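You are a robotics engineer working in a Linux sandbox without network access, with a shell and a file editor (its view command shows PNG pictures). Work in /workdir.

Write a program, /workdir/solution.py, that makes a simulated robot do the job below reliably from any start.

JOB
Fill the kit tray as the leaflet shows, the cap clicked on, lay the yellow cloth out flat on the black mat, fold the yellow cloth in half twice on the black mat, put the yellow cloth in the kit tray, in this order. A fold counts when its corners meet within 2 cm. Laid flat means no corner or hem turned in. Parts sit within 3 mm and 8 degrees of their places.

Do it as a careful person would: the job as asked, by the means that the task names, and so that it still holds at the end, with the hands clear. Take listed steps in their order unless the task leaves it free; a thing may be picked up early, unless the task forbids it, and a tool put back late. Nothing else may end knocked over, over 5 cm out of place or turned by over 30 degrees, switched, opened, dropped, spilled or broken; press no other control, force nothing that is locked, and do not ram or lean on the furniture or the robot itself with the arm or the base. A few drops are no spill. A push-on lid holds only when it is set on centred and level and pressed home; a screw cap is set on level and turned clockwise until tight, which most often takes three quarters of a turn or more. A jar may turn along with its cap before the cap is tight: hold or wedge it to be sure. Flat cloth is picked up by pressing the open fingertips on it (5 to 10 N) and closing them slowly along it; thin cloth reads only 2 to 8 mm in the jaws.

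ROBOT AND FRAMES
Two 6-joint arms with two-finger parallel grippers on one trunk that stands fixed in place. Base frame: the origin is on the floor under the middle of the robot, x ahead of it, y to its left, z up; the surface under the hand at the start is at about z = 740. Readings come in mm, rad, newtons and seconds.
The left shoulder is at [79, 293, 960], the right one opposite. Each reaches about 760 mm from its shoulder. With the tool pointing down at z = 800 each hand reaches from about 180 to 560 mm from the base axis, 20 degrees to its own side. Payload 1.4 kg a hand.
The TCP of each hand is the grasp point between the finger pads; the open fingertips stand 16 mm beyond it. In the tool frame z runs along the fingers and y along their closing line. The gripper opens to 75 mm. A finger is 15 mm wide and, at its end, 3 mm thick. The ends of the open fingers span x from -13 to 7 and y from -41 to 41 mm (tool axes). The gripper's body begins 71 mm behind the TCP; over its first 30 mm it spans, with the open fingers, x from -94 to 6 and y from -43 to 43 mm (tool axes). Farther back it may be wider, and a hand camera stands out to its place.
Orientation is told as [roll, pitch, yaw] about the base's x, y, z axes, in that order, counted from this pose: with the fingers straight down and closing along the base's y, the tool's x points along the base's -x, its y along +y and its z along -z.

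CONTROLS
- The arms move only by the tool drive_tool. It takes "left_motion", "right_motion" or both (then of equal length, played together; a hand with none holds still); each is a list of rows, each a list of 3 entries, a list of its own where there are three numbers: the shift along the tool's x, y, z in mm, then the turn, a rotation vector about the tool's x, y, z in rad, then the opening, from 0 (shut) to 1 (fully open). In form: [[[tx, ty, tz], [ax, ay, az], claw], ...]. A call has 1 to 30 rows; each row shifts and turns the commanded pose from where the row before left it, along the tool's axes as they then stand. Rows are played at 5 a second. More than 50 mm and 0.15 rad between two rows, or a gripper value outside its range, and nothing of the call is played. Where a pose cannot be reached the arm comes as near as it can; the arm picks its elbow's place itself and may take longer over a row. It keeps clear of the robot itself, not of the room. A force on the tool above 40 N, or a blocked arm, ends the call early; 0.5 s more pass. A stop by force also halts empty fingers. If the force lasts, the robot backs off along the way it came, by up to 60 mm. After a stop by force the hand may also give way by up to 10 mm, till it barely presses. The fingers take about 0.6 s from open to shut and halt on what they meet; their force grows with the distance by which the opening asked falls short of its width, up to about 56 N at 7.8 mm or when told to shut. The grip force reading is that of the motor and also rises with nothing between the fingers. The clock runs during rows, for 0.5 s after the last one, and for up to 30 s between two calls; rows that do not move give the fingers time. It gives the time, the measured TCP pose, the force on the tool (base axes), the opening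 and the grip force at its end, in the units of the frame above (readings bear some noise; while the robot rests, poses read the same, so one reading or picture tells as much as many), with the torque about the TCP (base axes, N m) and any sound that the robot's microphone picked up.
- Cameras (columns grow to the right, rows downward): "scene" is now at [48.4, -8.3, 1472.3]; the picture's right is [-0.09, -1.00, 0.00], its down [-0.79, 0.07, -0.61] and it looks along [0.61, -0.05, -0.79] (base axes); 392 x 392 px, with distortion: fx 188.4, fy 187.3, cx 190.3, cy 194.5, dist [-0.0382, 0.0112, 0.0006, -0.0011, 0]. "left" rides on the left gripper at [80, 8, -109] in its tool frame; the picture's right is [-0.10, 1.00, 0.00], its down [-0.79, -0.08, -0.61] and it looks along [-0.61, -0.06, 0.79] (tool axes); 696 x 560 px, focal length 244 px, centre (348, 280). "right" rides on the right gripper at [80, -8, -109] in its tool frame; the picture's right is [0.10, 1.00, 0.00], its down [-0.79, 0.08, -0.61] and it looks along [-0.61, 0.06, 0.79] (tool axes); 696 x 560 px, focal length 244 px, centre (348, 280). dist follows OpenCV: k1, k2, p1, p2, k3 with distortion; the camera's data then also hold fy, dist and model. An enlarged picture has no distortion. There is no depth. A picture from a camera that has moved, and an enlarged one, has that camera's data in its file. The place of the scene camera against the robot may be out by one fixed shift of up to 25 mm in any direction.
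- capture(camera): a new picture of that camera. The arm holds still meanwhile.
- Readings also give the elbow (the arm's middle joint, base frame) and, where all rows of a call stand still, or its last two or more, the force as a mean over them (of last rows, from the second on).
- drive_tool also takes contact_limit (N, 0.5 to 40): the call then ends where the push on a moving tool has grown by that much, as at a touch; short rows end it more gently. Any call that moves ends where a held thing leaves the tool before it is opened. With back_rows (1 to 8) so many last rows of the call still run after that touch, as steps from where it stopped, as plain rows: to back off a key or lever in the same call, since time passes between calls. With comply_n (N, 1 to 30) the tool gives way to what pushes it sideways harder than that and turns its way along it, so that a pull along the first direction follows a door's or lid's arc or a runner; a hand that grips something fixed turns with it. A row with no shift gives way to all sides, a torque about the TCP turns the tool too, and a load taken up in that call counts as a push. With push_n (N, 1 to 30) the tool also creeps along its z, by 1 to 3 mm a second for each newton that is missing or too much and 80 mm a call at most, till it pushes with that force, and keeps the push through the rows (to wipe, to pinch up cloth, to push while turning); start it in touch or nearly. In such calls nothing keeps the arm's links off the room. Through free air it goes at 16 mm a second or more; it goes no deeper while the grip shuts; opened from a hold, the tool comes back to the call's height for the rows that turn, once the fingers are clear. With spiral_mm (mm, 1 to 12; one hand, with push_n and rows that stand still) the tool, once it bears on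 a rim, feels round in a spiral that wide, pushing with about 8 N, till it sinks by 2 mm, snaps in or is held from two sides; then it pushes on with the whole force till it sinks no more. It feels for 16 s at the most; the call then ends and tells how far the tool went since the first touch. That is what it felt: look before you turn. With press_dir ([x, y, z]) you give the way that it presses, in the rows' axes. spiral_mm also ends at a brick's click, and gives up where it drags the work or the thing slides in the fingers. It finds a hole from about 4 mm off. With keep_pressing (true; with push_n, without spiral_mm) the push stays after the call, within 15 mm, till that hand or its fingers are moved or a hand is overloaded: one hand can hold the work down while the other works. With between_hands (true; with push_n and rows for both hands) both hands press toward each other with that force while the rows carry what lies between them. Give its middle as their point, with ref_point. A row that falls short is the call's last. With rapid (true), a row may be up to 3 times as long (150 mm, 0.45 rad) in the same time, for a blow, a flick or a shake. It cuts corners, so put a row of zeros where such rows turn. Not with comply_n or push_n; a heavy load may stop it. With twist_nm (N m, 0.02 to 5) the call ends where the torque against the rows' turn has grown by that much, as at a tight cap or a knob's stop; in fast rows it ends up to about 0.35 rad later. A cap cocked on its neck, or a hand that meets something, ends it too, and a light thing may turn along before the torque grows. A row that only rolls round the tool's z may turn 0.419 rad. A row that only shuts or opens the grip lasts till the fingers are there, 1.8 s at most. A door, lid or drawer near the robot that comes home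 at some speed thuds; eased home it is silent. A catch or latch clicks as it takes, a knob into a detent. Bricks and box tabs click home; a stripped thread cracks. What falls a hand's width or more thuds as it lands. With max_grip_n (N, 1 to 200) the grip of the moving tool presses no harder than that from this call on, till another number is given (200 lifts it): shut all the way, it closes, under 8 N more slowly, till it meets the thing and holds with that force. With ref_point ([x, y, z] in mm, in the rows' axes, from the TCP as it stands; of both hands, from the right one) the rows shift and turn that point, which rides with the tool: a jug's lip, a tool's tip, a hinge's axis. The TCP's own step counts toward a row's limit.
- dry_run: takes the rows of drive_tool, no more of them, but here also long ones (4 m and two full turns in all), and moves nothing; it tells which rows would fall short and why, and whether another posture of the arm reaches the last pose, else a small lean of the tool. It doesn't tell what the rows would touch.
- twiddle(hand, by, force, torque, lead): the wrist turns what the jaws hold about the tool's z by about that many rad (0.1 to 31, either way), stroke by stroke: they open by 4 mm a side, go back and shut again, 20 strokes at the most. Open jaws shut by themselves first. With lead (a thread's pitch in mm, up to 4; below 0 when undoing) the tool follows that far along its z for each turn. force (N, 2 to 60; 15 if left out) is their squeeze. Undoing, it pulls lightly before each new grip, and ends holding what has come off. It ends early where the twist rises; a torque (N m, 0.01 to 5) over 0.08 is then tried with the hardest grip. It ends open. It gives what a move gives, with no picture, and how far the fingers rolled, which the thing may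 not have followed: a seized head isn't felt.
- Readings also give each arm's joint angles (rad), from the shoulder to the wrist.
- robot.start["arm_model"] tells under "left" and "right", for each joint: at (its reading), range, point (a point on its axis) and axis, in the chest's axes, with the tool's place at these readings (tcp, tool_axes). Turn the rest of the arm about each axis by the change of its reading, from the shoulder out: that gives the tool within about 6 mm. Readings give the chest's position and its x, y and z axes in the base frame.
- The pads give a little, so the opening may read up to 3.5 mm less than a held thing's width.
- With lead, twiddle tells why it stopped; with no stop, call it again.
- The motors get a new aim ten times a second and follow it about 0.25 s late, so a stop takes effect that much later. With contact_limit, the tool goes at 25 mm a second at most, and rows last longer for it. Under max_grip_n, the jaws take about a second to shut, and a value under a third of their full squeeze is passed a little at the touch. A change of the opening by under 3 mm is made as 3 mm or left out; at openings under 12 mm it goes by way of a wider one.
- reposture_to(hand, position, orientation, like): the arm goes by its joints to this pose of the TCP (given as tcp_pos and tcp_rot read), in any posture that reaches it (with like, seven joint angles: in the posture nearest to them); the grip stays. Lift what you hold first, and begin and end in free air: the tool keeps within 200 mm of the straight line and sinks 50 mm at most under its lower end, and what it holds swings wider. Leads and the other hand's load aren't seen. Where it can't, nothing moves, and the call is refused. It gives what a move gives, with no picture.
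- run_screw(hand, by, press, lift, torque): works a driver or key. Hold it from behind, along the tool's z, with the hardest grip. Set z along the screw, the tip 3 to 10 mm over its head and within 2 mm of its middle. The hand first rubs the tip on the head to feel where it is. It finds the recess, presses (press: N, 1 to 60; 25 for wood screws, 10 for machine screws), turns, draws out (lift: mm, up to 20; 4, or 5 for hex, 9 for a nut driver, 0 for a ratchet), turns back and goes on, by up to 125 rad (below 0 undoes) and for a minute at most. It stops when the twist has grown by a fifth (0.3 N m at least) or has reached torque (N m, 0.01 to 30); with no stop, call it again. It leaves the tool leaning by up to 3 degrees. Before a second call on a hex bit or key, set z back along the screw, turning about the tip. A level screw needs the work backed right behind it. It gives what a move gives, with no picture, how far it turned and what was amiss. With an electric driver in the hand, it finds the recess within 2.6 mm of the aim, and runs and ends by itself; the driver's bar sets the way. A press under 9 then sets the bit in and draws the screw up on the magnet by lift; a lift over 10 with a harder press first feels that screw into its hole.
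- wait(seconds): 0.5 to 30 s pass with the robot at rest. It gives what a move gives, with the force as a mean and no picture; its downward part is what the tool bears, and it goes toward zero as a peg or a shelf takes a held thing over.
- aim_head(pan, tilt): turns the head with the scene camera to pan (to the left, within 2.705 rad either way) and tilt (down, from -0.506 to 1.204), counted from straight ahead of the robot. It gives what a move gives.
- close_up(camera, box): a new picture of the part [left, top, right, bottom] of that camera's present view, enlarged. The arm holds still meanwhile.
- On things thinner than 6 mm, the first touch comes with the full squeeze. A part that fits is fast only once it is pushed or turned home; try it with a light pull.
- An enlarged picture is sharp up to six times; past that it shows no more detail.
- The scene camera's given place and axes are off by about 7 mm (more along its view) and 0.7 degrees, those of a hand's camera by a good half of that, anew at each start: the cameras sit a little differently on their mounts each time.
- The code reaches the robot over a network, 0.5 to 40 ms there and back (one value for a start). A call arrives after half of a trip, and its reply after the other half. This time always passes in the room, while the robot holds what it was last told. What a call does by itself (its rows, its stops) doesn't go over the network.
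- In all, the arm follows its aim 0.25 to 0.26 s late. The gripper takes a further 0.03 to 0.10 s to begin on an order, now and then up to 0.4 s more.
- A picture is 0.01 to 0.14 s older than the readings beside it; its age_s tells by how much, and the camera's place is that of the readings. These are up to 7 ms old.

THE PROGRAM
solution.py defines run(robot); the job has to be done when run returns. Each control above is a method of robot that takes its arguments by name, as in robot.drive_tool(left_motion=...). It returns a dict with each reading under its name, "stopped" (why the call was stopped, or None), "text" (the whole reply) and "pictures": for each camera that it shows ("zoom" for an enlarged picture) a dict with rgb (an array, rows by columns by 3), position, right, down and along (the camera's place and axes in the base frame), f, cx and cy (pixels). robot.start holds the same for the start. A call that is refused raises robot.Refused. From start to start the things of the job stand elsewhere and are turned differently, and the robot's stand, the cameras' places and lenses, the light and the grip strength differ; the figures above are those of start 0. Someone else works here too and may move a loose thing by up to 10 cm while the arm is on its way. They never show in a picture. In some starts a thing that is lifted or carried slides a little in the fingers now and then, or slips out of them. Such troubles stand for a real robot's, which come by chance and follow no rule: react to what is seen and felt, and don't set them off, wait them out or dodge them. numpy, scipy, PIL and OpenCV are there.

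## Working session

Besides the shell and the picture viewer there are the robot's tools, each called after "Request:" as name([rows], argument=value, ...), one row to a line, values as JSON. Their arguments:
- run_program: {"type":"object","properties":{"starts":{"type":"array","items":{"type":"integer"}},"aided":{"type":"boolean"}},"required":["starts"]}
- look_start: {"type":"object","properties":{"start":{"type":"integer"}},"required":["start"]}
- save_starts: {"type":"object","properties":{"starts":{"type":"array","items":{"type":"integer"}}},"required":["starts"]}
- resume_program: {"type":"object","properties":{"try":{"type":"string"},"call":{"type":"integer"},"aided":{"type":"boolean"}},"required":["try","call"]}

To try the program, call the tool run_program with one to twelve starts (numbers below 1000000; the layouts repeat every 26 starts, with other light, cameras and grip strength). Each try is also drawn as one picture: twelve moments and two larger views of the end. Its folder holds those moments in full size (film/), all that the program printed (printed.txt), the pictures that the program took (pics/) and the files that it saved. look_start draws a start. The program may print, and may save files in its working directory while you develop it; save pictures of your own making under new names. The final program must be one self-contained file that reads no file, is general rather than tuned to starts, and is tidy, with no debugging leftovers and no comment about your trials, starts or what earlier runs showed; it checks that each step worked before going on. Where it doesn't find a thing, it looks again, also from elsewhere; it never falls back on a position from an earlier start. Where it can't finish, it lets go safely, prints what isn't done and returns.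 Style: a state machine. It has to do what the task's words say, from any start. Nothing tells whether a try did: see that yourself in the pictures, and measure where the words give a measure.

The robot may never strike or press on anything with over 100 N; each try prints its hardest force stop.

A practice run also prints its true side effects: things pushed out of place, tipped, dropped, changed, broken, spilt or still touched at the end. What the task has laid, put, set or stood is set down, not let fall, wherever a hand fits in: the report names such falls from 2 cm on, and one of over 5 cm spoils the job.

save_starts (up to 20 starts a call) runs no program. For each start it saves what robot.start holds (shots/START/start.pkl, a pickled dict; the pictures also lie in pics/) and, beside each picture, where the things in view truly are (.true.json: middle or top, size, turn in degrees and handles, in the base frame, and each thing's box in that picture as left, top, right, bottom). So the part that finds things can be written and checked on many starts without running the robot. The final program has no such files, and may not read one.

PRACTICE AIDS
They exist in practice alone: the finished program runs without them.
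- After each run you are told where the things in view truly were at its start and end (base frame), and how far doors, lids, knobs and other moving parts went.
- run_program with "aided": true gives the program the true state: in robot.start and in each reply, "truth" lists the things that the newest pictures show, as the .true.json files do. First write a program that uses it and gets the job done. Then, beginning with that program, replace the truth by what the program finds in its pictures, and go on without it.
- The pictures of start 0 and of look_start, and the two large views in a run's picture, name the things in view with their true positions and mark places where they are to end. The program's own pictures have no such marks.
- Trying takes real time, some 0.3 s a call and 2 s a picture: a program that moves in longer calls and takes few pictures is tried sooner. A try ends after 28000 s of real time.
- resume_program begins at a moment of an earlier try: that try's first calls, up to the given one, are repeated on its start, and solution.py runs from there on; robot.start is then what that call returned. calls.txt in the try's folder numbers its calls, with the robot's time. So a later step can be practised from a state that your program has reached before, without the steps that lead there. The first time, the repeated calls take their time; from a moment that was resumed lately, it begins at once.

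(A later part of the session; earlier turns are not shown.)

```bash
cd /workdir && cat src/61_spreading.py src/55_cloth_sight.py
```

```text
# ---------------------------------------------------------------- laying the cloth out

HANG = 290.0                                # from this height the cloth hangs free


class Grab:
    """Two corners of the cloth's outline, and how likely they are the two ends of one of its hems.

    A hem is about as long as a side, and it is evenly lit up to its edge where a fold is shaded."""

    def __init__(self, outline, left, right, view):
        self.left, self.right = left, right
        self.chord = norm(left.xy - right.xy)
        self.line = (left.xy - right.xy) / self.chord
        arc = min((np.roll(outline, -a.index, 0)[:(b.index - a.index) % len(outline)] for a, b in ((left, right), (right, left))), key=len)
        pixels = np.array([view.project(at(arc + left_of(unit(np.gradient(arc, axis=0))) * depth, 3))[15:-15] for depth in (4, 14)])
        steps = np.abs(np.diff(np.log(sample(view.gray, pixels) + 1), axis=0))[0, view.sees(pixels).all(0)]
        shading = (steps.sum() + 0.5) / (len(steps) + 5)
        self.worth = expit((260 - self.chord) / 3) * expit(0.65 * np.log(left.belief * right.belief) - np.log(shading + 0.01)
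                                                           - abs(len(arc) - SIDE + 5) / 70 - 2.2)
        self.sense = 1 if cross2(self.line, outline.mean(0) - right.xy) > 0 else -1       # the hands move away from the cloth

    def matches(self, ends):
        """Whether it takes the cloth at these two points."""
        return norm(np.array([[self.left.xy], [self.right.xy]]) - ends).min(0).max() < 40


class Lane:
    """A way to lay the hanging cloth at a place: the hands come down along a run, from a start that may lie aside.

    If it begins beyond the bench's front edge, that edge opens whatever is turned under at the trailing hem."""

    def __init__(self, place, sense, run, aside=0.0, combs=False):
        self.place, self.sense, self.run, self.aside, self.combs, self.cost = place, sense, run, aside, combs, np.inf

    def paths(self, arms, span):
        run, lift = self.run, 15 * (self.sense > 0)
        backs, heights = np.array([run, run, run - 30, run - 90, 50, 0]), (HANG, 195 + lift, 165 + lift, 140, 35, 15)
        middles = np.c_[self.sense * (SIDE / 2 - 9 - backs), np.sign(self.aside) * np.maximum(abs(self.aside) + backs - run, 0)]
        return {arm: [at(self.place.world(middle + [0, arm.side * span / 2]), height) for middle, height in zip(middles, heights)]
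                for arm in arms}


class SpreadHands(ClothHands):
    """Lifts the cloth by its corners until it hangs free, and lays it down again while drawing it along."""

    OPENING = 42.0
    HEM_SPAN = SIDE - 2 * OPENING - 12      # between the fingertips, when they hold the two ends of a hem
    SINGLE = 3.1                            # a pinch of one layer reads less than this

    def __init__(self, rig, bench):
        super().__init__(rig, bench)
        self.lanes, self.hints, self.tried = None, [], []

    def free(self, points, margin=8.0):
        """Whether cloth that lies at these points keeps off what stands on the bench."""
        return all((np.abs(frame.local(points)) > half + margin).any(-1).all() for frame, half, _ in self.rig.obstacles.values())

    def lift_paths(self, ends, place, span):
        """Paths from the two ends of the held edge up and round, to span apart over the place; and the turn."""
        held = Frame(ends.mean(0), heading(ends[0] - ends[1]) - np.pi / 2)
        turn, widths = wrap(place.yaw - held.yaw), np.interp(range(6), [-1, 1], [norm(ends[0] - ends[1]), span])
        frames = [Frame(held.xy + (place.xy - held.xy) * share, held.yaw + turn * share) for share in np.linspace(0, 1, 6)]
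        return {arm: [at(frame.world([0, arm.side * width / 2]), height)
                      for frame, width, height in zip(frames, widths, (80, 200, 260, 280, HANG, HANG))] for arm in self.rig.arms}, turn

    def lane_cost(self, lane):
        """How awkward a lane is for the hands; inf if they cannot go along it."""
        paths, place = lane.paths(self.rig.arms, self.HEM_SPAN), lane.place
        if min(path[0][0] for path in paths.values()) < BEAM_FRONT + (18 if lane.combs else 45):
            return np.inf
        self.adopt(dict.fromkeys(paths, (place.yaw, hand_axes(place.yaw, 0.3))))
        swept = place.world(np.stack(grid(-lane.sense * np.arange(130, lane.run - 90, 20), np.arange(-125, 126, 25)), -1))
        return (self.carry_cost(paths, 0.0, level=True) + 0.2 * (lane.run < 290) + 0.4 * (not self.free(swept))
                + 0.5 * (not lane.combs) + abs(lane.aside) / 300)

    def find_lanes(self):
        """The lanes to those places on the mat where the hands can go on to fold the cloth, best first."""
        mat, arms, lanes = self.rig.mat, self.rig.arms, []
        for x, y in zip(*grid([-20, 0, 20], [-38, -20, 0, 20, 38])):
            places = [Frame(mat.world([x, y]), yaw) for yaw in mat.yaw + np.arange(-1, 2) * np.pi / 2 if abs(yaw) < 1]
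            plans = [self.plan({arm: place.world([0, arm.side * (SIDE / 2 - 12)]) for arm in arms}, dict.fromkeys(arms, place.axes[0]))
                     for place in places]
            if not any(plans) or not self.free(polygon_samples(places[0].world(box_corners([SIDE / 2] * 2)), 8, 0)[0]):
                continue
            over = (Lane(Frame(places[0].xy, mat.yaw), 1, x + SIDE / 2 - 9 - BENCH_EDGE + beyond, aside, True)
                    for beyond in (26, 14) for aside in (0, 30, 60, -60, 90, -90, 120, -120))
            options = [Lane(place, sense, run) for place in places for sense in (1, -1) for run in (330, 280)]
            for lane in options + list(itertools.islice((lane for lane in over if self.lane_cost(lane) < np.inf), 1)):
                lane.cost = self.lane_cost(lane) + min(plan[0] for plan in plans if plan) + 0.1 * np.hypot(x / 20, y / 38)
                lanes.append(lane)
        return sorted((lane for lane in lanes if lane.cost < np.inf), key=lambda lane: lane.cost)

    def corners_of(self, sheet, views):
        """The corners of the cloth's outline, with what the last move tells about them."""
        corners = [corner for corner in find_corners(sheet.outline, views) if self.rig.mat.local(corner.xy)[0] > -MAT_HALF[0] - 22]
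        for corner, (xy, odds) in itertools.product(corners, self.hints):
            xy = sheet.outline[(sheet.outline @ xy).argmax()] if norm(xy) < 2 else xy
            if norm(corner.xy - xy) < 30:
                corner.belief = odds * corner.belief / (1 + (odds - 1) * corner.belief)
        return corners

    def grabs_of(self, sheet, corners, view):
        """The pairs of corners, the most promising first.

        A pair that was tried just now counts for less. So does a tucked corner, since it comes out when it trails."""
        grabs = [Grab(sheet.outline, a, b, view) for a, b in itertools.permutations(corners, 2)
                 if norm(a.xy - b.xy) > 150 and unit(a.xy - b.xy)[1] > -0.5]
        for grab in grabs:
            grab.worth *= 0.4 ** sum(grab.matches(ends) for ends in self.tried) / self.rig.varied(1.0) ** 2
            for corner in (grab.left, grab.right) if sheet.open else ():
                grab.worth *= np.interp(sheet.nicks[norm(sheet.corners - corner.xy).argmin()], [4, 12], [1, 0.4])
        return sorted(grabs, key=lambda grab: -grab.worth)

    def make_room(self, tip, spot, line):
        """The cost, the left hand's axes while it holds the cloth at tip, and the right hand's way to pinch at spot; or None."""
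        left, right = self.rig.arms
        axes, *holding = self.carry_axes(left, tip, 0.0, False)
        costs, yaws, pinches = self.postures(right, spot, line, 0.6, [-1])
        best = cheapest_pair([(0.2 * holding[0], holding[1]), (costs, right.balls(tcp_for(at(spot), pinches), pinches))])
        return best and (best[0], axes[best[1][0]], (yaws[best[1][1]], pinches[best[1][1]]))

    def lane_for(self, ends, sense, span):
        """The cost and the lane for laying the cloth that the hands hold at these ends, or None."""
        for lane in [lane for lane in self.lanes if lane.sense == sense][:16]:
            lift, turn = self.lift_paths(ends, lane.place, span)
            if (self.carry_cost(lane.paths(self.rig.arms, span), turn, level=True) < 2.5
                    and self.carry_cost(lift, np.linspace(0, turn, 6)) < 2.5):
                return lane.cost + 0.1 * turn ** 2, lane
        return None

    def plan_grab(self, grab):
        """The cost, the spots and the hands' ways for laying the cloth by these two corners, or None."""
        left, right = self.rig.arms
        spots = {arm: corner.xy + corner.inward * 16 - arm.side * grab.line * self.OPENING / 2
                 for arm, corner in ((left, grab.left), (right, grab.right))}
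        first = self.plan({left: spots[left]}, {left: grab.line}, 0.6, {left: -1})
        if first is None:
            return None
        self.adopt(first[1])
        taut = grab.line * np.clip(grab.chord - 205, 0, self.OPENING) / 2
        ends = np.array([spots[left] - taut, spots[right] + taut])
        second = self.make_room(at(ends[0], 12), ends[1], grab.line)
        if second is None:
            return None
        self.adopt({right: second[2]})
        lane = self.lane_for(ends, grab.sense, max(norm(ends[0] - ends[1]), self.HEM_SPAN))
        return lane and (first[0] + second[0] + lane[0], spots, first[1] | {right: second[2]})

    def best_grab(self, grabs):
        """The most promising of the pairs that the hands can take, with its plan; or None."""
        best = (0.0, None)
        for grab in grabs[:14]:
            plan = grab.worth > best[0] and self.plan_grab(grab)
            if plan and grab.worth / (1 + 0.15 * plan[0]) > best[0]:
                best = (grab.worth / (1 + 0.15 * plan[0]), (grab, *plan[1:]))
        return best[1]

    def take_pair(self, grab, spots, ways):
        """Pinch one corner, lean that hand out of the way and pinch the other; True if both hold."""
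        rig, (left, right) = self.rig, self.rig.arms
        axes = ways[right][1]
        places = (tcp_for(at(spots[right] - grab.line * 110 + [ahead, 0], 150), axes) for ahead in (0, 40, 80))
        aside = next((right.reach((place, axes)) for place in places if rig.allows(right, place, axes[None], 0.1, 25)), None)
        self.approach({left: spots[left]}, ways, self.OPENING, None if aside is None else {right: aside})
        if not self.take(left, spots[left], -grab.left.inward, self.OPENING):
            return False
        give = np.r_[grab.line, 0] * -np.clip(grab.chord - 205, 0, self.OPENING) / 2
        tip, spot, upright = at(self.tip(left)[:2], 12), spots[right] - give[:2] * 0.6, left.goal
        room = self.make_room(tip + give, spot, grab.line)
        if room is not None:
            self.follow({left: [(tcp_for(tip, room[1]), room[1])]})
            self.approach({right: spot}, {right: room[2]}, self.OPENING)
            if self.take(right, spot, -grab.right.inward, self.OPENING, give):
                return True
            rig.park(right)
            self.follow({left: [upright]})
        log('   room', room is not None)
        self.spread({left: grab.line}, self.OPENING)
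        return False

    def lay_by_pair(self, grab, spots, ways):
        """True if the cloth was lifted by both corners and laid on the mat."""
        rig, (left, right) = self.rig, self.rig.arms
        self.tried.append(np.array([grab.left.xy, grab.right.xy]))
        if not self.take_pair(grab, spots, ways):
            return False
        self.hints, self.tried = [], []
        ends = np.array([self.tip(arm)[:2] for arm in rig.arms])
        span = max(norm(ends[0] - ends[1]), self.HEM_SPAN + 2 * self.OPENING - sum(self.bite.values()))
        found = self.lane_for(ends, grab.sense, span) or self.lane_for(ends, -grab.sense, span)
        if found is None:
            return False
        lane = found[1]
        place, sense = lane.place, lane.sense
        lift, turn = self.lift_paths(ends, place, span)
        log('   gaps', left.gap, right.gap, 'width', round(norm(ends[0] - ends[1])), 'span', round(span), 'turn', round(turn, 2), 'lane', rig.mat.local(place.xy), round(place.yaw, 2), (lane.sense, round(lane.run)), lane.aside, 'COMBS' * lane.combs, list(self.bite.values()))
        self.carry({arm: path[:1] for arm, path in lift.items()})
        self.carry({arm: path[1:] for arm, path in lift.items()}, turn)
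        paths = lane.paths(rig.arms, span)
        self.carry({arm: path[:1] for arm, path in paths.items()})
        self.carry({arm: path[1:] for arm, path in paths.items()}, level=True)
        kept, odds = self.holds(*spots), [2.0 if arm.gap < self.SINGLE else 0.4 for arm in rig.arms]
        self.spread({arm: place.axes[1] * arm.side for arm in spots}, self.OPENING)
        self.tried = [place.world([[sense * SIDE / 2, arm.side * (span / 2 + self.OPENING + 6)] for arm in rig.arms])]
        self.hints = [*zip(self.tried[0], odds), (-sense * place.axes[0], 2.0)]
        return kept

    def plan_tow(self, grab):
        """The corner and the plan for drawing the cloth along the bench until both hands reach this pair; or None."""
        mat, options = self.rig.mat, []
        for (corner, other), arm, sense in itertools.product(itertools.permutations([grab.left, grab.right]), self.rig.arms, (1, -1)):
            middle, line = mat.world([-20, 10]), unit(corner.xy - other.xy)
            way, spot = unit(middle - other.xy), corner.xy + corner.inward * 16 - line * self.OPENING / 2
            end = middle + way * 95
            plan = way @ line > 0.2 and (end - spot) @ way > 50 and self.plan({arm: spot}, {arm: line}, 0.8, {arm: sense})
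            if plan:
                self.adopt(plan[1])
                path = [at(spot, 50), at((spot + end) / 2, 60), at(end, 15)]
                turn = wrap(heading(way) + sense * np.pi / 2 - plan[1][arm][0])
                cost = plan[0] + self.carry_cost({arm: path}, np.linspace(0, turn, 3), level=True) - way @ line
                options.append((cost, corner, arm, spot, plan[1], path, turn))
        best = min(options, key=lambda option: option[0], default=(np.inf,))
        return best[1:] if best[0] < np.inf else None

    def tow(self, corner, arm, spot, ways, path, turn):
        """True if the cloth was drawn along the bench by the corner."""
        self.approach({arm: spot}, ways, self.OPENING)
        if not self.take(arm, spot, -corner.inward, self.OPENING):
            return False
        log('   tow gap', arm.gap, arm.name, 'turn', round(turn, 2), self.rig.mat.local(np.array(path)[[0, -1]]).round())
        way = unit(path[-1][:2] - spot)
        self.carry({arm: [self.tip(arm) + UP * 40, *path[1:]]}, turn + ways[arm][0] - self.yaw[arm], level=True)
        kept, odds = self.holds(arm), 3.0 if arm.gap < self.SINGLE else 0.5
        self.spread({arm: way}, self.OPENING)
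        self.hints, self.tried = [(path[-1][:2] + way * self.OPENING, odds)], []
        return kept

    def plan_trail(self, corner):
        """The corner and the plan for lifting the cloth by it and drawing it out where both hands reach it; or None."""
        mat, options = self.rig.mat, []
        spot = corner.xy + corner.inward * (13 + self.OPENING / 2)
        for arm, sense in itertools.product(self.rig.arms, (1, -1)):
            plan = self.plan({arm: spot}, {arm: corner.inward}, 0.8, {arm: sense})
            if plan is None:
                continue
            self.adopt(plan[1])
            lines = []
            for x, y, way in zip(*grid([-60, -20, 20, 60], [-30, 0, 30, 60], np.arange(16) * np.pi / 8)):
                lane = Frame(mat.world([x, y]), way)
                strip = lane.world(np.stack(grid(np.arange(-190, 171, 30), [-70, 0, 70]), -1))
                if self.free(strip, 20) and mat.local(strip)[:, 0].min() > -165 and strip[:, 0].min() > 200:
                    lines.append((norm(lane.xy - [400, 0]) / 300 + 0.6 * np.cos(way) ** 2, lane))
            for cost, lane in sorted(lines, key=lambda line: line[0])[:24]:
                path = [at(lane.world([along, 0]), height) for along, height in ((-190, 335), (-175, 300), (100, 35), (140, 15))]
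                turn = wrap(lane.yaw + sense * np.pi / 2 - plan[1][arm][0] + np.pi)
                options.append((cost + plan[0] + self.carry_cost({arm: path}, turn, level=True), corner, arm, spot, plan[1], path, turn))
        best = min(options, key=lambda option: option[0], default=(np.inf,))
        return best[1:] if best[0] < np.inf else None

    def trail(self, corner, arm, spot, ways, path, turn):
        """True if the cloth was lifted by the corner and drawn out behind it."""
        self.approach({arm: spot}, ways, self.OPENING)
        if not self.take(arm, spot, -corner.inward, self.OPENING):
            return False
        start, way = self.tip(arm), unit(path[-1] - path[0] - UP * (path[-1] - path[0])[2])[:2]
        log('   gap', arm.gap, arm.name, 'turn', round(turn, 2), self.rig.mat.local(np.array(path)[[0, -1]]).round())
        self.carry({arm: [start + UP * 70, at(start + (path[0] - start) * 0.3, 280), path[0]]}, turn + ways[arm][0] - self.yaw[arm])
        self.carry({arm: path[1:]}, level=True)
        kept, odds = self.holds(arm), 3.0 if arm.gap < self.SINGLE else 0.5
        self.spread({arm: way}, self.OPENING)
        self.hints, self.tried = [(path[-1][:2] + way * (self.OPENING + 10), odds), (-way, 4.0)], []
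        return kept

    def plan_stroke(self, starts, ends):
        """The cost, the tracks and the axes for drawing two points of the cloth to their ends, or None."""
        count, plans = int(norm(ends - starts).max() / 12) + 3, []
        for arms in (self.rig.arms, self.rig.arms[::-1]):
            tracks = {arm: np.linspace(start, end, count) for arm, start, end in zip(arms, starts, ends)}
            plan = self.shove_plan(tracks, 0.0)
            if plan is not None:
                plans.append((plan[0], tracks, plan[1]))
        return min(plans, key=lambda plan: plan[0], default=None)

    def plan_roll(self, sheet, k):
        """A stroke that rolls out a tucked corner: pressed behind its flap, the cloth is drawn away from it."""
        inward, nick = unit(sheet.centre - sheet.corners[k]), sheet.nicks[k]
        shift = inward * (20 + 2 * nick)
        if self.rig.mat.local(sheet.corners + shift)[:, 0].min() < -MAT_HALF[0] - 22 or not self.free(sheet.outline + shift, 0):
            return None
        for depth, aside in ((290, 0), (255, 0), (230, 60), (230, -60), (190, 100), (190, -100)):
            starts = sheet.corners[k] + np.array([inward * (2 * nick + 15), inward * depth + left_of(inward) * aside])
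            plan = self.plan_stroke(starts, starts + shift)
            if plan is not None:
                return plan
        return None

    def fetch(self, spot):
        """True if the cloth was pinched at this spot and set down on the mat."""
        plans = [self.plan({arm: spot}, {arm: left_of(unit(spot - arm.base))}, 1.0) for arm in self.rig.arms]
        if not any(plans):
            return False
        ways = min(filter(None, plans), key=lambda plan: plan[0])[1]
        spots = dict.fromkeys(ways, spot)
        self.approach(spots, ways, self.OPENING)
        held = self.pinch(spots, self.OPENING)
        self.carry(dict.fromkeys(ways, [at(spot, 60), at(spot + (self.rig.mat.xy - spot) * 0.3, 220)]))
        self.let_go()
        return held

    def plan_clearing(self, xy):
        """A stroke that draws the cloth along the bench, away from this place; or None."""
        outline, along = self.bench.cloth, self.rig.mat.axes[1]
        edge, way = outline[norm(outline - xy).argmin()], along * np.sign((outline.mean(0) - xy) @ along)
        starts = [edge + unit(outline.mean(0) - edge) * depth for depth in (40, 55, 70)]
        tracks = ({arm: np.linspace(start, start + way * 60, 6)} for start in starts for arm in self.rig.arms)
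        return next(((track, plan[1]) for track in tracks if (plan := self.shove_plan(track, 0.0))), None)

    def plan_smoothing(self, sheet, place):
        """A stroke on two opposite corners that presses them down, squares the cloth up and takes it towards the place."""
        yaw = sheet.frame.yaw + np.clip(wrap(4 * (place.yaw - sheet.frame.yaw)) / 4, -0.25, 0.25)
        aims = Frame(place.xy, yaw).world(box_corners([SIDE / 2 + 2] * 2))
        inward = unit(sheet.centre - sheet.corners)
        needs = np.maximum(sheet.nicks[:2], sheet.nicks[2:]) - sheet.diagonals / 3
        for depth, k in itertools.product((20, 45, 80), np.argsort(-needs)):
            plan = self.plan_stroke((sheet.corners + inward * depth)[k::2], (aims + unit(place.xy - aims) * depth)[k::2])
            if plan is not None:
                return plan
        return None

# ---------------------------------------------------------------- seeing cloth

SIDE = 250.0                                # of the square cloth
OUTLINE_BLUR = 1.5                          # outlines in pictures lie this far outside the cloth


def yellowness(rgb):
    return (np.minimum(rgb[..., 0], 1.5 * rgb[..., 1]) - rgb[..., 2] - np.maximum(rgb[..., 1] - rgb[..., 0], 0)) / (rgb.mean(-1) + 30)


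def resample(contour, step=1.0):
    """Evenly spaced points along a closed contour."""
    closed = np.vstack([contour, contour[:1]])
    way = np.r_[0, np.cumsum(norm(np.diff(closed, axis=0)))]
    marks = np.arange(0, way[-1] - step / 2, step)
    return np.stack([np.interp(marks, way, values) for values in closed.T], -1)


def area(contour):
    return cross2(contour, np.roll(contour, -1, 0)).sum() / 2


def cloth_outline(views, height, middle, half, cell):
    """The counter-clockwise outline of the largest yellow thing round middle, taken to lie at this height, or None;
    and those points of it where it goes on out of sight."""
    steps = np.arange(-half, half, cell)
    points = at(middle + np.stack(np.meshgrid(steps, steps), -1), height)
    yellow, seen = np.zeros((2,) + points.shape[:2], bool)
    for view in views:
        pixels = view.project(points)
        fresh = view.sees(pixels) & ~seen
        yellow[fresh], seen = sample(yellowness(view.rgb), pixels[fresh]) > 0.6, seen | fresh
    mask = ndimage.binary_opening(yellow).astype(np.uint8)
    contours = cv2.findContours(mask, cv2.RETR_EXTERNAL, cv2.CHAIN_APPROX_NONE)[0]
    contour = max(contours, key=cv2.contourArea, default=None)
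    if contour is None or cv2.contourArea(contour) * cell ** 2 < 2500:
        return None, None
    columns, rows = contour[:, 0].T
    outline = ndimage.gaussian_filter1d(points[rows, columns, :2], 1.2, axis=0, mode="wrap")
    cut = ndimage.binary_dilation(~seen, iterations=3, border_value=1)[rows, columns]
    return resample(outline if area(outline) > 0 else outline[::-1]), outline[cut]


class Corner:
    """A jutting point of an outline, and the belief that it is one of the cloth's own corners.

    Such a corner is sharp and evenly lit, whereas the end of a fold is blunt and shaded."""

    def __init__(self, outline, index, views):
        self.index, self.xy = index, outline[index]
        self.ahead, self.behind = (unit(outline[(index + sense * np.arange(14, 24)) % len(outline)].mean(0)
                                        - outline[(index + sense * np.arange(2, 8)) % len(outline)].mean(0)) for sense in (1, -1))
        self.inward = towards(heading(self.ahead) + (heading(self.behind) - heading(self.ahead)) % (2 * np.pi) / 2)
        offsets = np.stack(np.meshgrid(*[np.arange(-36, 37.0)] * 2), -1)
        points, near = at(self.xy + offsets, 3), norm(offsets) < 36
        view = max(views, key=lambda view: view.sees(view.project(points)).sum())
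        pixels = view.project(points)
        inside = ndimage.binary_erosion(sample(yellowness(view.rgb), pixels) > 0.6, iterations=2) & near & view.sees(pixels)
        light = ndimage.gaussian_filter(np.log(sample(view.gray, pixels) + 1) * inside, 1.2)[inside]
        shading = np.std(light / ndimage.gaussian_filter(inside * 1.0, 1.2)[inside]) if inside.sum() > 40 else 1.0
        width = norm(outline[(index + 40) % len(outline)] - outline[index - 40])
        self.belief = expit(4.2 - 15.2 * inside.sum() / near.sum() - 0.68 * np.log(shading + 0.005) - width / 30)


def find_corners(outline, views):
    before, after = np.roll(outline, 9, 0) - outline, np.roll(outline, -9, 0) - outline
    bend = np.arctan2(cross2(-before, after), np.sum(-before * after, -1))
    peaks = (bend == ndimage.maximum_filter1d(bend, 21, mode="wrap")) & (bend > 0.45)
    return [Corner(outline, index, views) for index in np.flatnonzero(peaks)]


def pinch_spots(view, near, outward, lines, opening):
    """For each closing line, the outmost places round near where both open fingertips land on the cloth."""
    steps = np.arange(-100, 101.0)
    cells = near + np.stack(np.meshgrid(steps, steps, indexing="ij"), -1)
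    pixels = view.project(at(cells, 2))
    cloth = (sample(yellowness(view.rgb), pixels) > 0.6) & view.sees(pixels)
    depth = ndimage.distance_transform_edt(ndimage.binary_closing(cloth, iterations=2))
    for line in lines:
        firm = np.min([ndimage.shift(depth, line * share * opening, order=1) for share in (-0.5, 0, 0.5)], 0) >= 9
        spots = cells[firm & (norm(cells - near) < 65)]
        spots = spots[np.argsort(-spots @ outward)]
        yield spots[np.unique((np.linspace(0, 1, 50) ** 2 * (len(spots) - 1)).astype(int))[:len(spots)]]


class Sheet:
    """The outline of the cloth as it lies, and the four-sided shape that fits it.

    Seen along the heading nearest to yaw, the corners are far left, near left, near right and far right."""

    def __init__(self, outline, yaw=0.0):
        self.outline, self.area = outline, area(outline)
        centre, _, angle = cv2.minAreaRect(outline.astype(np.float32))
        frame = Frame(centre, yaw + wrap(4 * (np.radians(angle) - yaw)) / 4)
        self.tips = (frame.local(outline) @ box_corners([1, 1]).T).argmax(0)
        lines = []
        for first, last in zip(self.tips, np.roll(self.tips, -1)):
            count = max((last - first) % len(outline), 12)
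            points = outline[(first + np.arange(count // 10, count - count // 10)) % len(outline)]
            fit = cv2.fitLine(points.astype(np.float32), cv2.DIST_HUBER, 1.0, 0.01, 0.01).ravel().astype(float)
            along = fit[:2] * np.sign(fit[:2] @ (points[-1] - points[0]))
            lines.append((fit[2:] + left_of(along) * OUTLINE_BLUR, along))
        self.corners = np.array([a + u * cross2(b - a, v) / max(cross2(u, v), 0.3)
                                 for (a, u), (b, v) in zip(lines[-1:] + lines, lines)])
        self.centre = self.corners.mean(0)
        self.edges = np.roll(self.corners, -1, 0) - self.corners
        self.sides = norm(self.edges)
        self.diagonals = norm(self.corners[:2] - self.corners[2:])
        self.frame = Frame(self.centre, heading(self.edges[2] - self.edges[0] + left_of(self.edges[1] - self.edges[3])))
        self.half = np.array([self.sides[::2].mean(), self.sides[1::2].mean()]) / 2
        self.nicks = np.array([norm(outline - corner).min() for corner in self.corners])
        misses = np.abs(np.min(cross2(unit(self.edges), outline[:, None] - self.corners), 1) + OUTLINE_BLUR)
        self.bulge = misses[(norm(outline[:, None] - self.corners) > 1.5 * self.nicks + 15).all(1)].max(initial=0)
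        sharp = norm(outline[(self.tips + 10) % len(outline)] - outline[self.tips - 10]) < 16.8
        self.nicks[sharp & (self.nicks < 12)] *= 0.4

    @property
    def open(self):
        """Whether it is the whole square, but for ripples and tucked corners."""
        return np.abs(self.sides - SIDE).max() < 22 and self.area > SIDE ** 2 * 0.96 and self.nicks.max() < 36 and self.bulge < 11

    @property
    def flat(self):
        """Whether it is the whole square, with no corner or hem turned in."""
        return (self.open and np.abs(self.sides - SIDE - 2).max() < 7 and np.ptp(self.diagonals) < 8
                and self.nicks.max() < 5 and self.bulge < 7)

    @property
    def quartered(self):
        """Whether it is folded twice, with the corners meeting."""
        return np.abs(self.half - 65).max() < 12 and 14000 < self.area < 20500 and self.nicks.max() < 13
```

```bash
cd /workdir && cat src/60_cloth_moves.py src/00_head.py
```

```text
# ---------------------------------------------------------------- handling cloth

PINCH_GAP = 50.0
APART = 22.0                                # the least gap between the two arms


def crowding(gaps):
    """What it costs that the two arms come this near each other."""
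    return np.where(gaps > APART, np.clip((APART + 35 - gaps) / 50, 0, 1) ** 2, np.inf)


def tcp_for(tips, axes):
    """The TCP that puts the lowest point of the shut fingertips at tips."""
    return tips - axes @ [-3.0, 0.0, TIP] + UP * 10 * np.abs(axes[..., 2, :1])


def cheapest_pair(options):
    """The cost and the numbers of the cheapest among one or two arms' (costs, balls) that keep them apart, or None."""
    if min(len(costs) for costs, _ in options) == 0:
        return None
    if len(options) == 1:
        return options[0][0].min(), [options[0][0].argmin()]
    for count, enough in ((1, 0.02), (14, 0.3), (50, np.inf)):
        few = [np.argsort(costs)[np.unique((np.linspace(0, 1, count) ** 3 * (len(costs) - 1)).astype(int))] for costs, _ in options]
        (first, (ones, radii)), (second, (others, _)) = options
        gaps = ball_gap((ones[few[0], None], radii), (others[None, few[1]], radii))
        sums = first[few[0], None] + second[few[1]] + crowding(gaps.reshape(*gaps.shape[:2], -1).min(-1))
        if sums.min() - first.min() - second.min() < enough:
            return sums.min(), [numbers[i] for numbers, i in zip(few, np.unravel_index(sums.argmin(), sums.shape))]
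    return None


class ClothHands:
    """Pinches cloth and carries it along paths of the fingertips."""

    TURN, TILT, ROLL = grid(np.arange(-4, 5) * 0.2, np.arange(-9, 13) * 0.1, np.arange(-4, 5) * 0.24)
    SWIVELS = Rotation.from_euler("ZXY", np.stack([TURN, ROLL, -TILT], -1)).as_matrix()

    def __init__(self, rig, bench):
        self.rig, self.bench = rig, bench
        self.yaw, self.axes, self.bite = {}, {}, {}
        self.holding, self.untouched = set(), False

    def tip(self, arm):
        position, axes = arm.goal
        return position - tcp_for(np.zeros(3), axes)

    def can_touch(self, arm, spots, axes, opening, room=0.12):
        """For any number of spots and axes, whether the fingers can come down on the bench there and touch nothing else."""
        rig, positions = self.rig, tcp_for(at(spots), axes)
        good = rig.allows(arm, positions, axes, room, 10) & rig.allows(arm, positions + UP * 58, axes, room, 10)
        good[good] = rig.clearance(positions[good], axes[good], skim=40, gap=opening) > 6
        return good

    def postures(self, arm, xy, closing, leeway, senses):
        """The costs, yaws and axes of the ways to pinch at xy with the jaws shutting along the line closing."""
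        out = heading(xy - arm.base)
        offs = np.arange(-int(leeway / 0.1), int(leeway / 0.1) + 1) * 0.1
        yaws = heading(closing) + np.concatenate([offs + sense * np.pi / 2 for sense in senses])
        yaw, tilt = grid(out + wrap(yaws - out), np.arange(-0.5, 0.96, 0.05))
        axes = hand_axes(yaw, tilt)
        good = self.can_touch(arm, xy, axes, PINCH_GAP)
        for shift in (25, -15):
            good &= self.rig.allows(arm, tcp_for(at(xy + towards(out) * shift, 50), axes), axes)
        cost = 0.5 * np.abs(tilt) + 0.1 * (yaw - out) ** 2 + 4 * (towards(yaw) @ closing) ** 2
        return cost[good], yaw[good], axes[good]

    def plan(self, spots, closings, leeway=0.0, senses=None):
        """The cost and each hand's (yaw, axes) for pinching at {arm: xy}, or None.

        A hand that is named in senses must face to that side of its closing line."""
        ways = {arm: self.postures(arm, xy, closings[arm], leeway, [senses[arm]] if arm in (senses or ()) else [1, -1])
                for arm, xy in spots.items()}
        best = cheapest_pair([(cost, arm.balls(tcp_for(at(spots[arm]), axes), axes)) for arm, (cost, _, axes) in ways.items()])
        return best and (best[0], {arm: (ways[arm][1][i], ways[arm][2][i]) for arm, i in zip(ways, best[1])})

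    def pose(self, arm, xy, height):
        return tcp_for(at(xy, height), self.axes[arm]), self.axes[arm]

    def slide(self, strokes, push, gaps=None, rows=7, others=None):
        """Press the fingertips on the bench and draw them along {arm: (from, to)} while the jaws go through gaps."""
        paths = dict(others or {})
        for arm, (start, end) in strokes.items():
            touches = self.rig.joint_path(arm, [self.pose(arm, xy, 2) for xy in np.linspace(start, end, rows + 1)])
            paths[arm] = [q + arm.give(q, -UP * push) for q in touches]
        claws = None if gaps is None else dict.fromkeys(strokes, np.linspace(*gaps, rows + 1) / FULL_GAP)
        return self.rig.play(paths, claws)

    def shove_plan(self, tracks, turn):
        """The cost and the hands' axes for drawing fingertips along {arm: points} while they turn, or None.

        A hand that does it alone has its jaws open, so both of its fingertips must be level."""
        options, ways = [], {}
        for arm, points in tracks.items():
            out = np.arctan2(*(points - arm.base).T[::-1])
            swing, tilt = grid(np.arange(-6, 7) * 0.3, np.arange(0, 0.91, 0.15))
            axes = hand_axes(out.mean() + swing[:, None] + turn * np.linspace(-0.5, 0.5, len(points)), tilt[:, None],
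                             out if len(tracks) == 2 else None)
            good = self.can_touch(arm, points, axes, 0 if len(tracks) == 2 else 64).all(1)
            ways[arm], some = axes[good], [0, len(points) // 2, -1]
            balls = arm.balls(tcp_for(at(points), axes[good])[:, some], axes[good][:, some])
            options.append(((0.5 * tilt + 0.1 * swing ** 2)[good], balls))
        best = cheapest_pair(options)
        return best and (best[0], {arm: ways[arm][i] for arm, i in zip(ways, best[1])})

    def shove(self, tracks, axes, push=4.0):
        """Press the fingertips on the cloth and draw it along {arm: points}."""
        rig, starts = self.rig, {arm: points[0] for arm, points in tracks.items()}
        self.approach(starts, {arm: (0, axes[arm][0]) for arm in tracks}, 0 if len(tracks) == 2 else 64)
        self.hover(starts, 16)
        rig.settle(*starts, within=2.5)
        self.hover(starts, 2, step=6)
        self.slide({arm: (xy, xy) for arm, xy in starts.items()}, push, rows=1)
        aims = {arm: points[-1] for arm, points in tracks.items()}
        ends = {arm: aims[arm] + self.touch(arm) - starts[arm] for arm in tracks}
        touches = {arm: rig.joint_path(arm, zip(tcp_for(at(tracks[arm], 2), axes[arm]), axes[arm])) for arm in tracks}
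        rig.play({arm: [q + arm.give(q, -UP * push) for q in touches[arm]] for arm in tracks})
        self.axes = {arm: axes[arm][-1] for arm in tracks}
        for _ in range(3):
            strokes = {arm: (xy, xy + ends[arm] - self.touch(arm)) for arm, xy in aims.items()}
            if max(norm(end - start) for start, end in strokes.values()) < 2:
                break
            self.slide(strokes, push, rows=1)
            aims = {arm: end for arm, (_, end) in strokes.items()}
        self.rise({arm: self.touch(arm) for arm in tracks})

    def rise(self, spots):
        """Stop pressing at {arm: xy} and lift the hands off the cloth."""
        self.hover(spots, 4, step=50)
        self.rig.play({arm: np.linspace(arm.aim, self.rig.raised(arm, arm.aim, 45), 5)[1:] for arm in spots})

    def touch(self, arm):
        """Where over the bench the fingertips are."""
        position, axes = arm.pose
        return (position - tcp_for(np.zeros(3), axes))[:2]

    def hover(self, spots, height, **options):
        self.follow({arm: [self.pose(arm, xy, height)] for arm, xy in spots.items()}, **options)

    def follow(self, goals, **options):
        if not self.rig.move(goals, **options):
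            raise Trouble("a hand was stopped on its way: " + str(self.rig.reply["stopped"]))

    def adopt(self, ways):
        for arm, way in ways.items():
            self.yaw[arm], self.axes[arm] = way

    def approach(self, spots, ways, opening, waiting=None):
        """Swing the hands to over {arm: xy}, while another may go to wait at the joint readings {arm: q}."""
        self.adopt(ways)
        goals = {arm: self.rig.joint_path(arm, [self.pose(arm, xy, 60)])[0] for arm, xy in spots.items()} | (waiting or {})
        self.rig.swing(goals, claws=dict.fromkeys(goals, opening / FULL_GAP))
        untouched, self.untouched = self.untouched, False
        if untouched and not self.bench.cloth_unmoved():
            raise Trouble("the cloth has been moved")

    def pinch(self, spots, opening, push=6.0, slack=None):
        """Pinch the cloth at {arm: xy}, while a hand that holds it already gives way by {arm: shift}; True if all hold it."""
        rig, still = self.rig, {arm: (xy, xy) for arm, xy in spots.items()}
        self.hover(spots, 16, claws=dict.fromkeys(spots, opening / FULL_GAP))
        rig.settle(*spots, within=2.5)
        self.hover(spots, 2, step=6)
        self.slide(still, push, rows=2)
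        self.holding |= set(spots)
        others = {arm: rig.joint_path(arm, [(arm.goal[0] + shift * min(i / 5, 1), arm.goal[1]) for i in range(1, 9)])
                  for arm, shift in (slack or {}).items()}
        if not self.slide(still, push, (opening, 0), others=others):
            rig.sync(*spots)
            self.slide(still, push, (0, 0), 4)
        self.hover(spots, 8, claws=dict.fromkeys(spots, 0))
        return self.holds(*spots)

    def best_pinch(self, arm, near, outward, opening, give):
        """The spot and the (yaw, axes) that pinch the cloth the farthest outward, as the hand's camera shows it; or None."""
        rig, other, options = self.rig, self.rig.other(arm), []
        turns, tilt = np.array([0, -0.3, 0.3, -0.6, 0.6]), np.arcsin(-self.axes[arm][2, 0])
        rests = [other.balls(other.goal[0] + shift, other.goal[1]) for shift in (0, give)]
        for turn, spots in zip(turns, pinch_spots(rig.hand_view(arm), near, outward, towards(self.yaw[arm] + turns + np.pi / 2), opening)):
            index, change = grid(np.arange(len(spots)), np.arange(-3, 4) * 0.12)
            spots, axes = spots[index], hand_axes(self.yaw[arm] + turn, np.clip(tilt + change, -0.5, 1.0))
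            good = self.can_touch(arm, spots, axes, opening, 0.05) & (rig.mat.local(spots)[:, 0] > -MAT_HALF[0] - 3)
            for height, rest in itertools.product((0, 55), rests):
                good[good] = ball_gap(arm.balls(tcp_for(at(spots[good], height), axes[good]), axes[good]), rest) > APART - 6
            merits = spots @ outward - 25 * abs(turn) - 8 * np.abs(change)
            options += [(merits[i], spots[i], (self.yaw[arm] + turn, axes[i])) for i in np.flatnonzero(good)]
        return max(options, key=lambda option: option[0])[1:] if options else None

    def take(self, arm, near, outward, opening, give=np.zeros(3)):
        """With the hand hovering near it, pinch the point of the cloth that juts outward; True if it holds.

        The other hand gives way by so much meanwhile."""
        for _ in range(3):
            found = self.best_pinch(arm, near, outward, opening, give)
            if found is None:
                log('   no spot', arm.name)
                return False
            log('   take', arm.name, (found[0] - near).round(), round(found[1][0] - self.yaw[arm], 2))
            near, (self.yaw[arm], self.axes[arm]) = found
            self.hover({arm: near}, 50, claws={arm: opening / FULL_GAP})
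            if self.pinch({arm: near}, opening, slack={self.rig.other(arm): give} if give.any() else None):
                self.bite[arm] = opening
                return True
            opening, give = opening + 10, np.zeros(3)
            self.hover({arm: near}, 55, claws={arm: opening / FULL_GAP})
            self.holding.discard(arm)
        return False

    def spread(self, outward, opening=PINCH_GAP):
        """Let go by undoing the pinch: press on the cloth and draw the outer fingers along {arm: outward}."""
        self.axes = {arm: arm.goal[1] for arm in outward}
        spots = {arm: self.tip(arm)[:2] for arm in outward}
        ends = {}
        for arm, axes in self.axes.items():
            ends[arm] = spots[arm] + axes[:2, 1] * np.sign(axes[:2, 1] @ outward[arm]) * (opening / 2 + 5)
        self.hover(spots, 2, step=6)
        self.slide({arm: (xy, xy) for arm, xy in spots.items()}, 4, rows=2)
        self.slide({arm: (spots[arm], ends[arm]) for arm in spots}, 4, (0, opening + 8))
        self.holding -= set(spots)
        self.rise(ends)

    def holds(self, *arms):
        return all(0.5 < arm.gap < 25 for arm in arms)

    def carry_axes(self, arm, tip, turn, last, level=False, trail=None):
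        """The hand's possible axes with its fingertips at tip, what they cost in twist of the cloth, and the arm's balls."""
        axes = rot_z(self.yaw[arm] + turn) @ self.SWIVELS @ rot_z(-self.yaw[arm]) @ self.axes[arm]
        cost = self.TURN ** 2 + 0.5 * self.TILT ** 2 + 0.5 * self.ROLL ** 2
        if level and last:
            cost = np.where(self.ROLL == 0, cost + 8 * self.TURN ** 2, np.inf)
        if trail is not None:
            lean = self.ROLL * (left_of(towards(self.yaw[arm] + turn)) @ trail)
            cost = cost + 30 * (self.TURN ** 2 + self.TILT ** 2) + (0.75 - lean) * (0.5 + 4 * last)
        good = cost < np.inf
        good[good] = self.rig.allows(arm, tcp_for(tip, axes[good]), axes[good], 0.16, 13)
        for side, height in itertools.product((-28, 28), (2, 50)) if level and last else ():
            good[good] = self.rig.allows(arm, tcp_for(at(tip[:2] + axes[good, :2, 1] * side, height), axes[good]), axes[good], 0.05, 8)
        return axes[good], cost[good], arm.balls(tcp_for(tip, axes[good]), axes[good])

    def carry_cost(self, paths, turns, **ending):
        """What it costs to take the hands, turned by turns, along {arm: points}; inf if they cannot go there."""
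        stations, total = list(zip(*paths.values())), 0.0
        for i, turn in reversed(list(enumerate(np.broadcast_to(turns, len(stations))))):
            best = cheapest_pair([self.carry_axes(arm, tip, turn, i == len(stations) - 1, **ending)[1:]
                                  for arm, tip in zip(paths, stations[i])])
            if best is None:
                return np.inf
            total += best[0] / len(stations)
        return total

    def carry(self, paths, turn=0.0, step=20.0, **ending):
        """Take the fingertips along {arm: points} while the hands turn.

        Level ends with both fingertips equally high; with trail, the fingers lean that way to lay the ridge over."""
        points = np.array([[self.tip(arm)] + list(path) for arm, path in paths.items()])
        way = np.r_[0, np.cumsum(norm(np.diff(points, axis=1)).max(0) + 1e-6)]
        marks = np.concatenate([np.linspace(a, b, int((b - a) / 50) + 2)[1:] for a, b in zip(way, way[1:])])
        tips = np.array([[np.interp(marks, way, values) for values in path.T] for path in points]).transpose(2, 0, 1)
        options, choices = [], []
        for mark, station in zip(marks, tips):
            options.append([self.carry_axes(arm, tip, turn * mark / way[-1], mark == marks[-1], **ending) for arm, tip in zip(paths, station)])
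            best = cheapest_pair([option[1:] for option in options[-1]])
            if best is None:
                raise Trouble(f"the cloth cannot be carried to {np.round(station.mean(0))}")
            choices.append(best[1])
        goals = {}
        for k, arm in enumerate(paths):
            before, total, backs = arm.goal[1][None], np.zeros(1), []
            for option, choice in zip(options, choices):
                axes, cost, balls = option[k]
                if len(paths) == 2:
                    centres, radii = option[1 - k][2]
                    cost = cost + np.minimum(crowding(ball_gap(balls, (centres[choice[1 - k]], radii))), 100)
                sums = total + 4 * (3 - axes.reshape(-1, 9) @ before.reshape(-1, 9).T)
                before, total = axes, sums.min(1) + cost
                backs.append(sums.argmin(1))
            index, goals[arm] = total.argmin(), []
            for station, option, choice, back in list(zip(tips, options, choices, backs))[::-1]:
                choice[k], axes, index = index, option[k][0][index], back[index]
                goals[arm].insert(0, (tcp_for(station[k], axes), axes))
            self.yaw[arm], self.axes[arm] = self.yaw[arm] + turn, rot_z(turn) @ self.axes[arm]
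        self.follow(goals, step=step)

    def withdraw(self, *arms):
        """Let go of a ridge that lies on its side: open a little and draw the fingers back."""
        self.rig.grip(dict.fromkeys(arms, 0.25), 3)
        self.holding -= set(arms)
        backs = {arm: (arm.goal[0] - arm.goal[1][:, 2] * 30, arm.goal[1]) for arm in arms}
        self.rig.move({arm: [back, (back[0] + UP * 50, back[1])] for arm, back in backs.items()}, step=10)

    def lower(self, arms):
        """Bring the hands that hold the cloth down to the bench, over the mat if they can get there; True if they did."""
        mat = self.rig.mat
        for within in (60, 0, np.inf):
            tips = np.array([self.tip(arm) for arm in arms])
            if tips[:, 2].max() < TABLE_Z + 40:
                return True
            offset = at(mat.world(np.clip(mat.local(tips.mean(0)), -within, within)), 25) - tips.mean(0)
            with contextlib.suppress(Trouble):
                self.carry({arm: [tip + offset * [1, 1, 0], tip + offset] for arm, tip in zip(arms, tips)})
                return True
        return False

    def let_go(self):
        """Set the cloth down; if two hands cannot do that, one of them leaves it to the other."""
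        while self.holding:
            arms = [arm for arm in self.rig.arms if arm in self.holding]
            arms = arms if self.lower(arms) else arms[:1]
            self.rig.grip(dict.fromkeys(arms, 0.6), 5)
            self.holding -= set(arms)
            self.rig.park(*arms)
"""Pack the screen care kit: parts into the foam, cap on, cloth flat, folded twice, into the tray.

Lengths are in mm and angles in rad. The world frame is the base frame as the scene camera first
sees the mat in it; both arms and all cameras are calibrated against the mat's edges.
"""
import contextlib
import functools
import itertools

import cv2
import numpy as np
from scipy import ndimage, optimize
from scipy.spatial.transform import Rotation
from scipy.special import expit

HANDS = ("left", "right")
TABLE_Z = 740.0
UP = np.array([0.0, 0.0, 1.0])
TOOL_DOWN = np.diag([-1.0, 1.0, -1.0])
FULL_GAP = 75.0
TIP = 16.0                                  # the fingertips stand this far beyond the TCP
BEAM_FRONT = 160.0                          # of the beam that carries the two arms
MAT_HALF = np.array([155.0, 175.0])         # along the bench's depth and width
BENCH_EDGE = -170.0                         # where the bench begins, from the middle of the mat


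class Trouble(Exception):
    """A step could not be done."""
```

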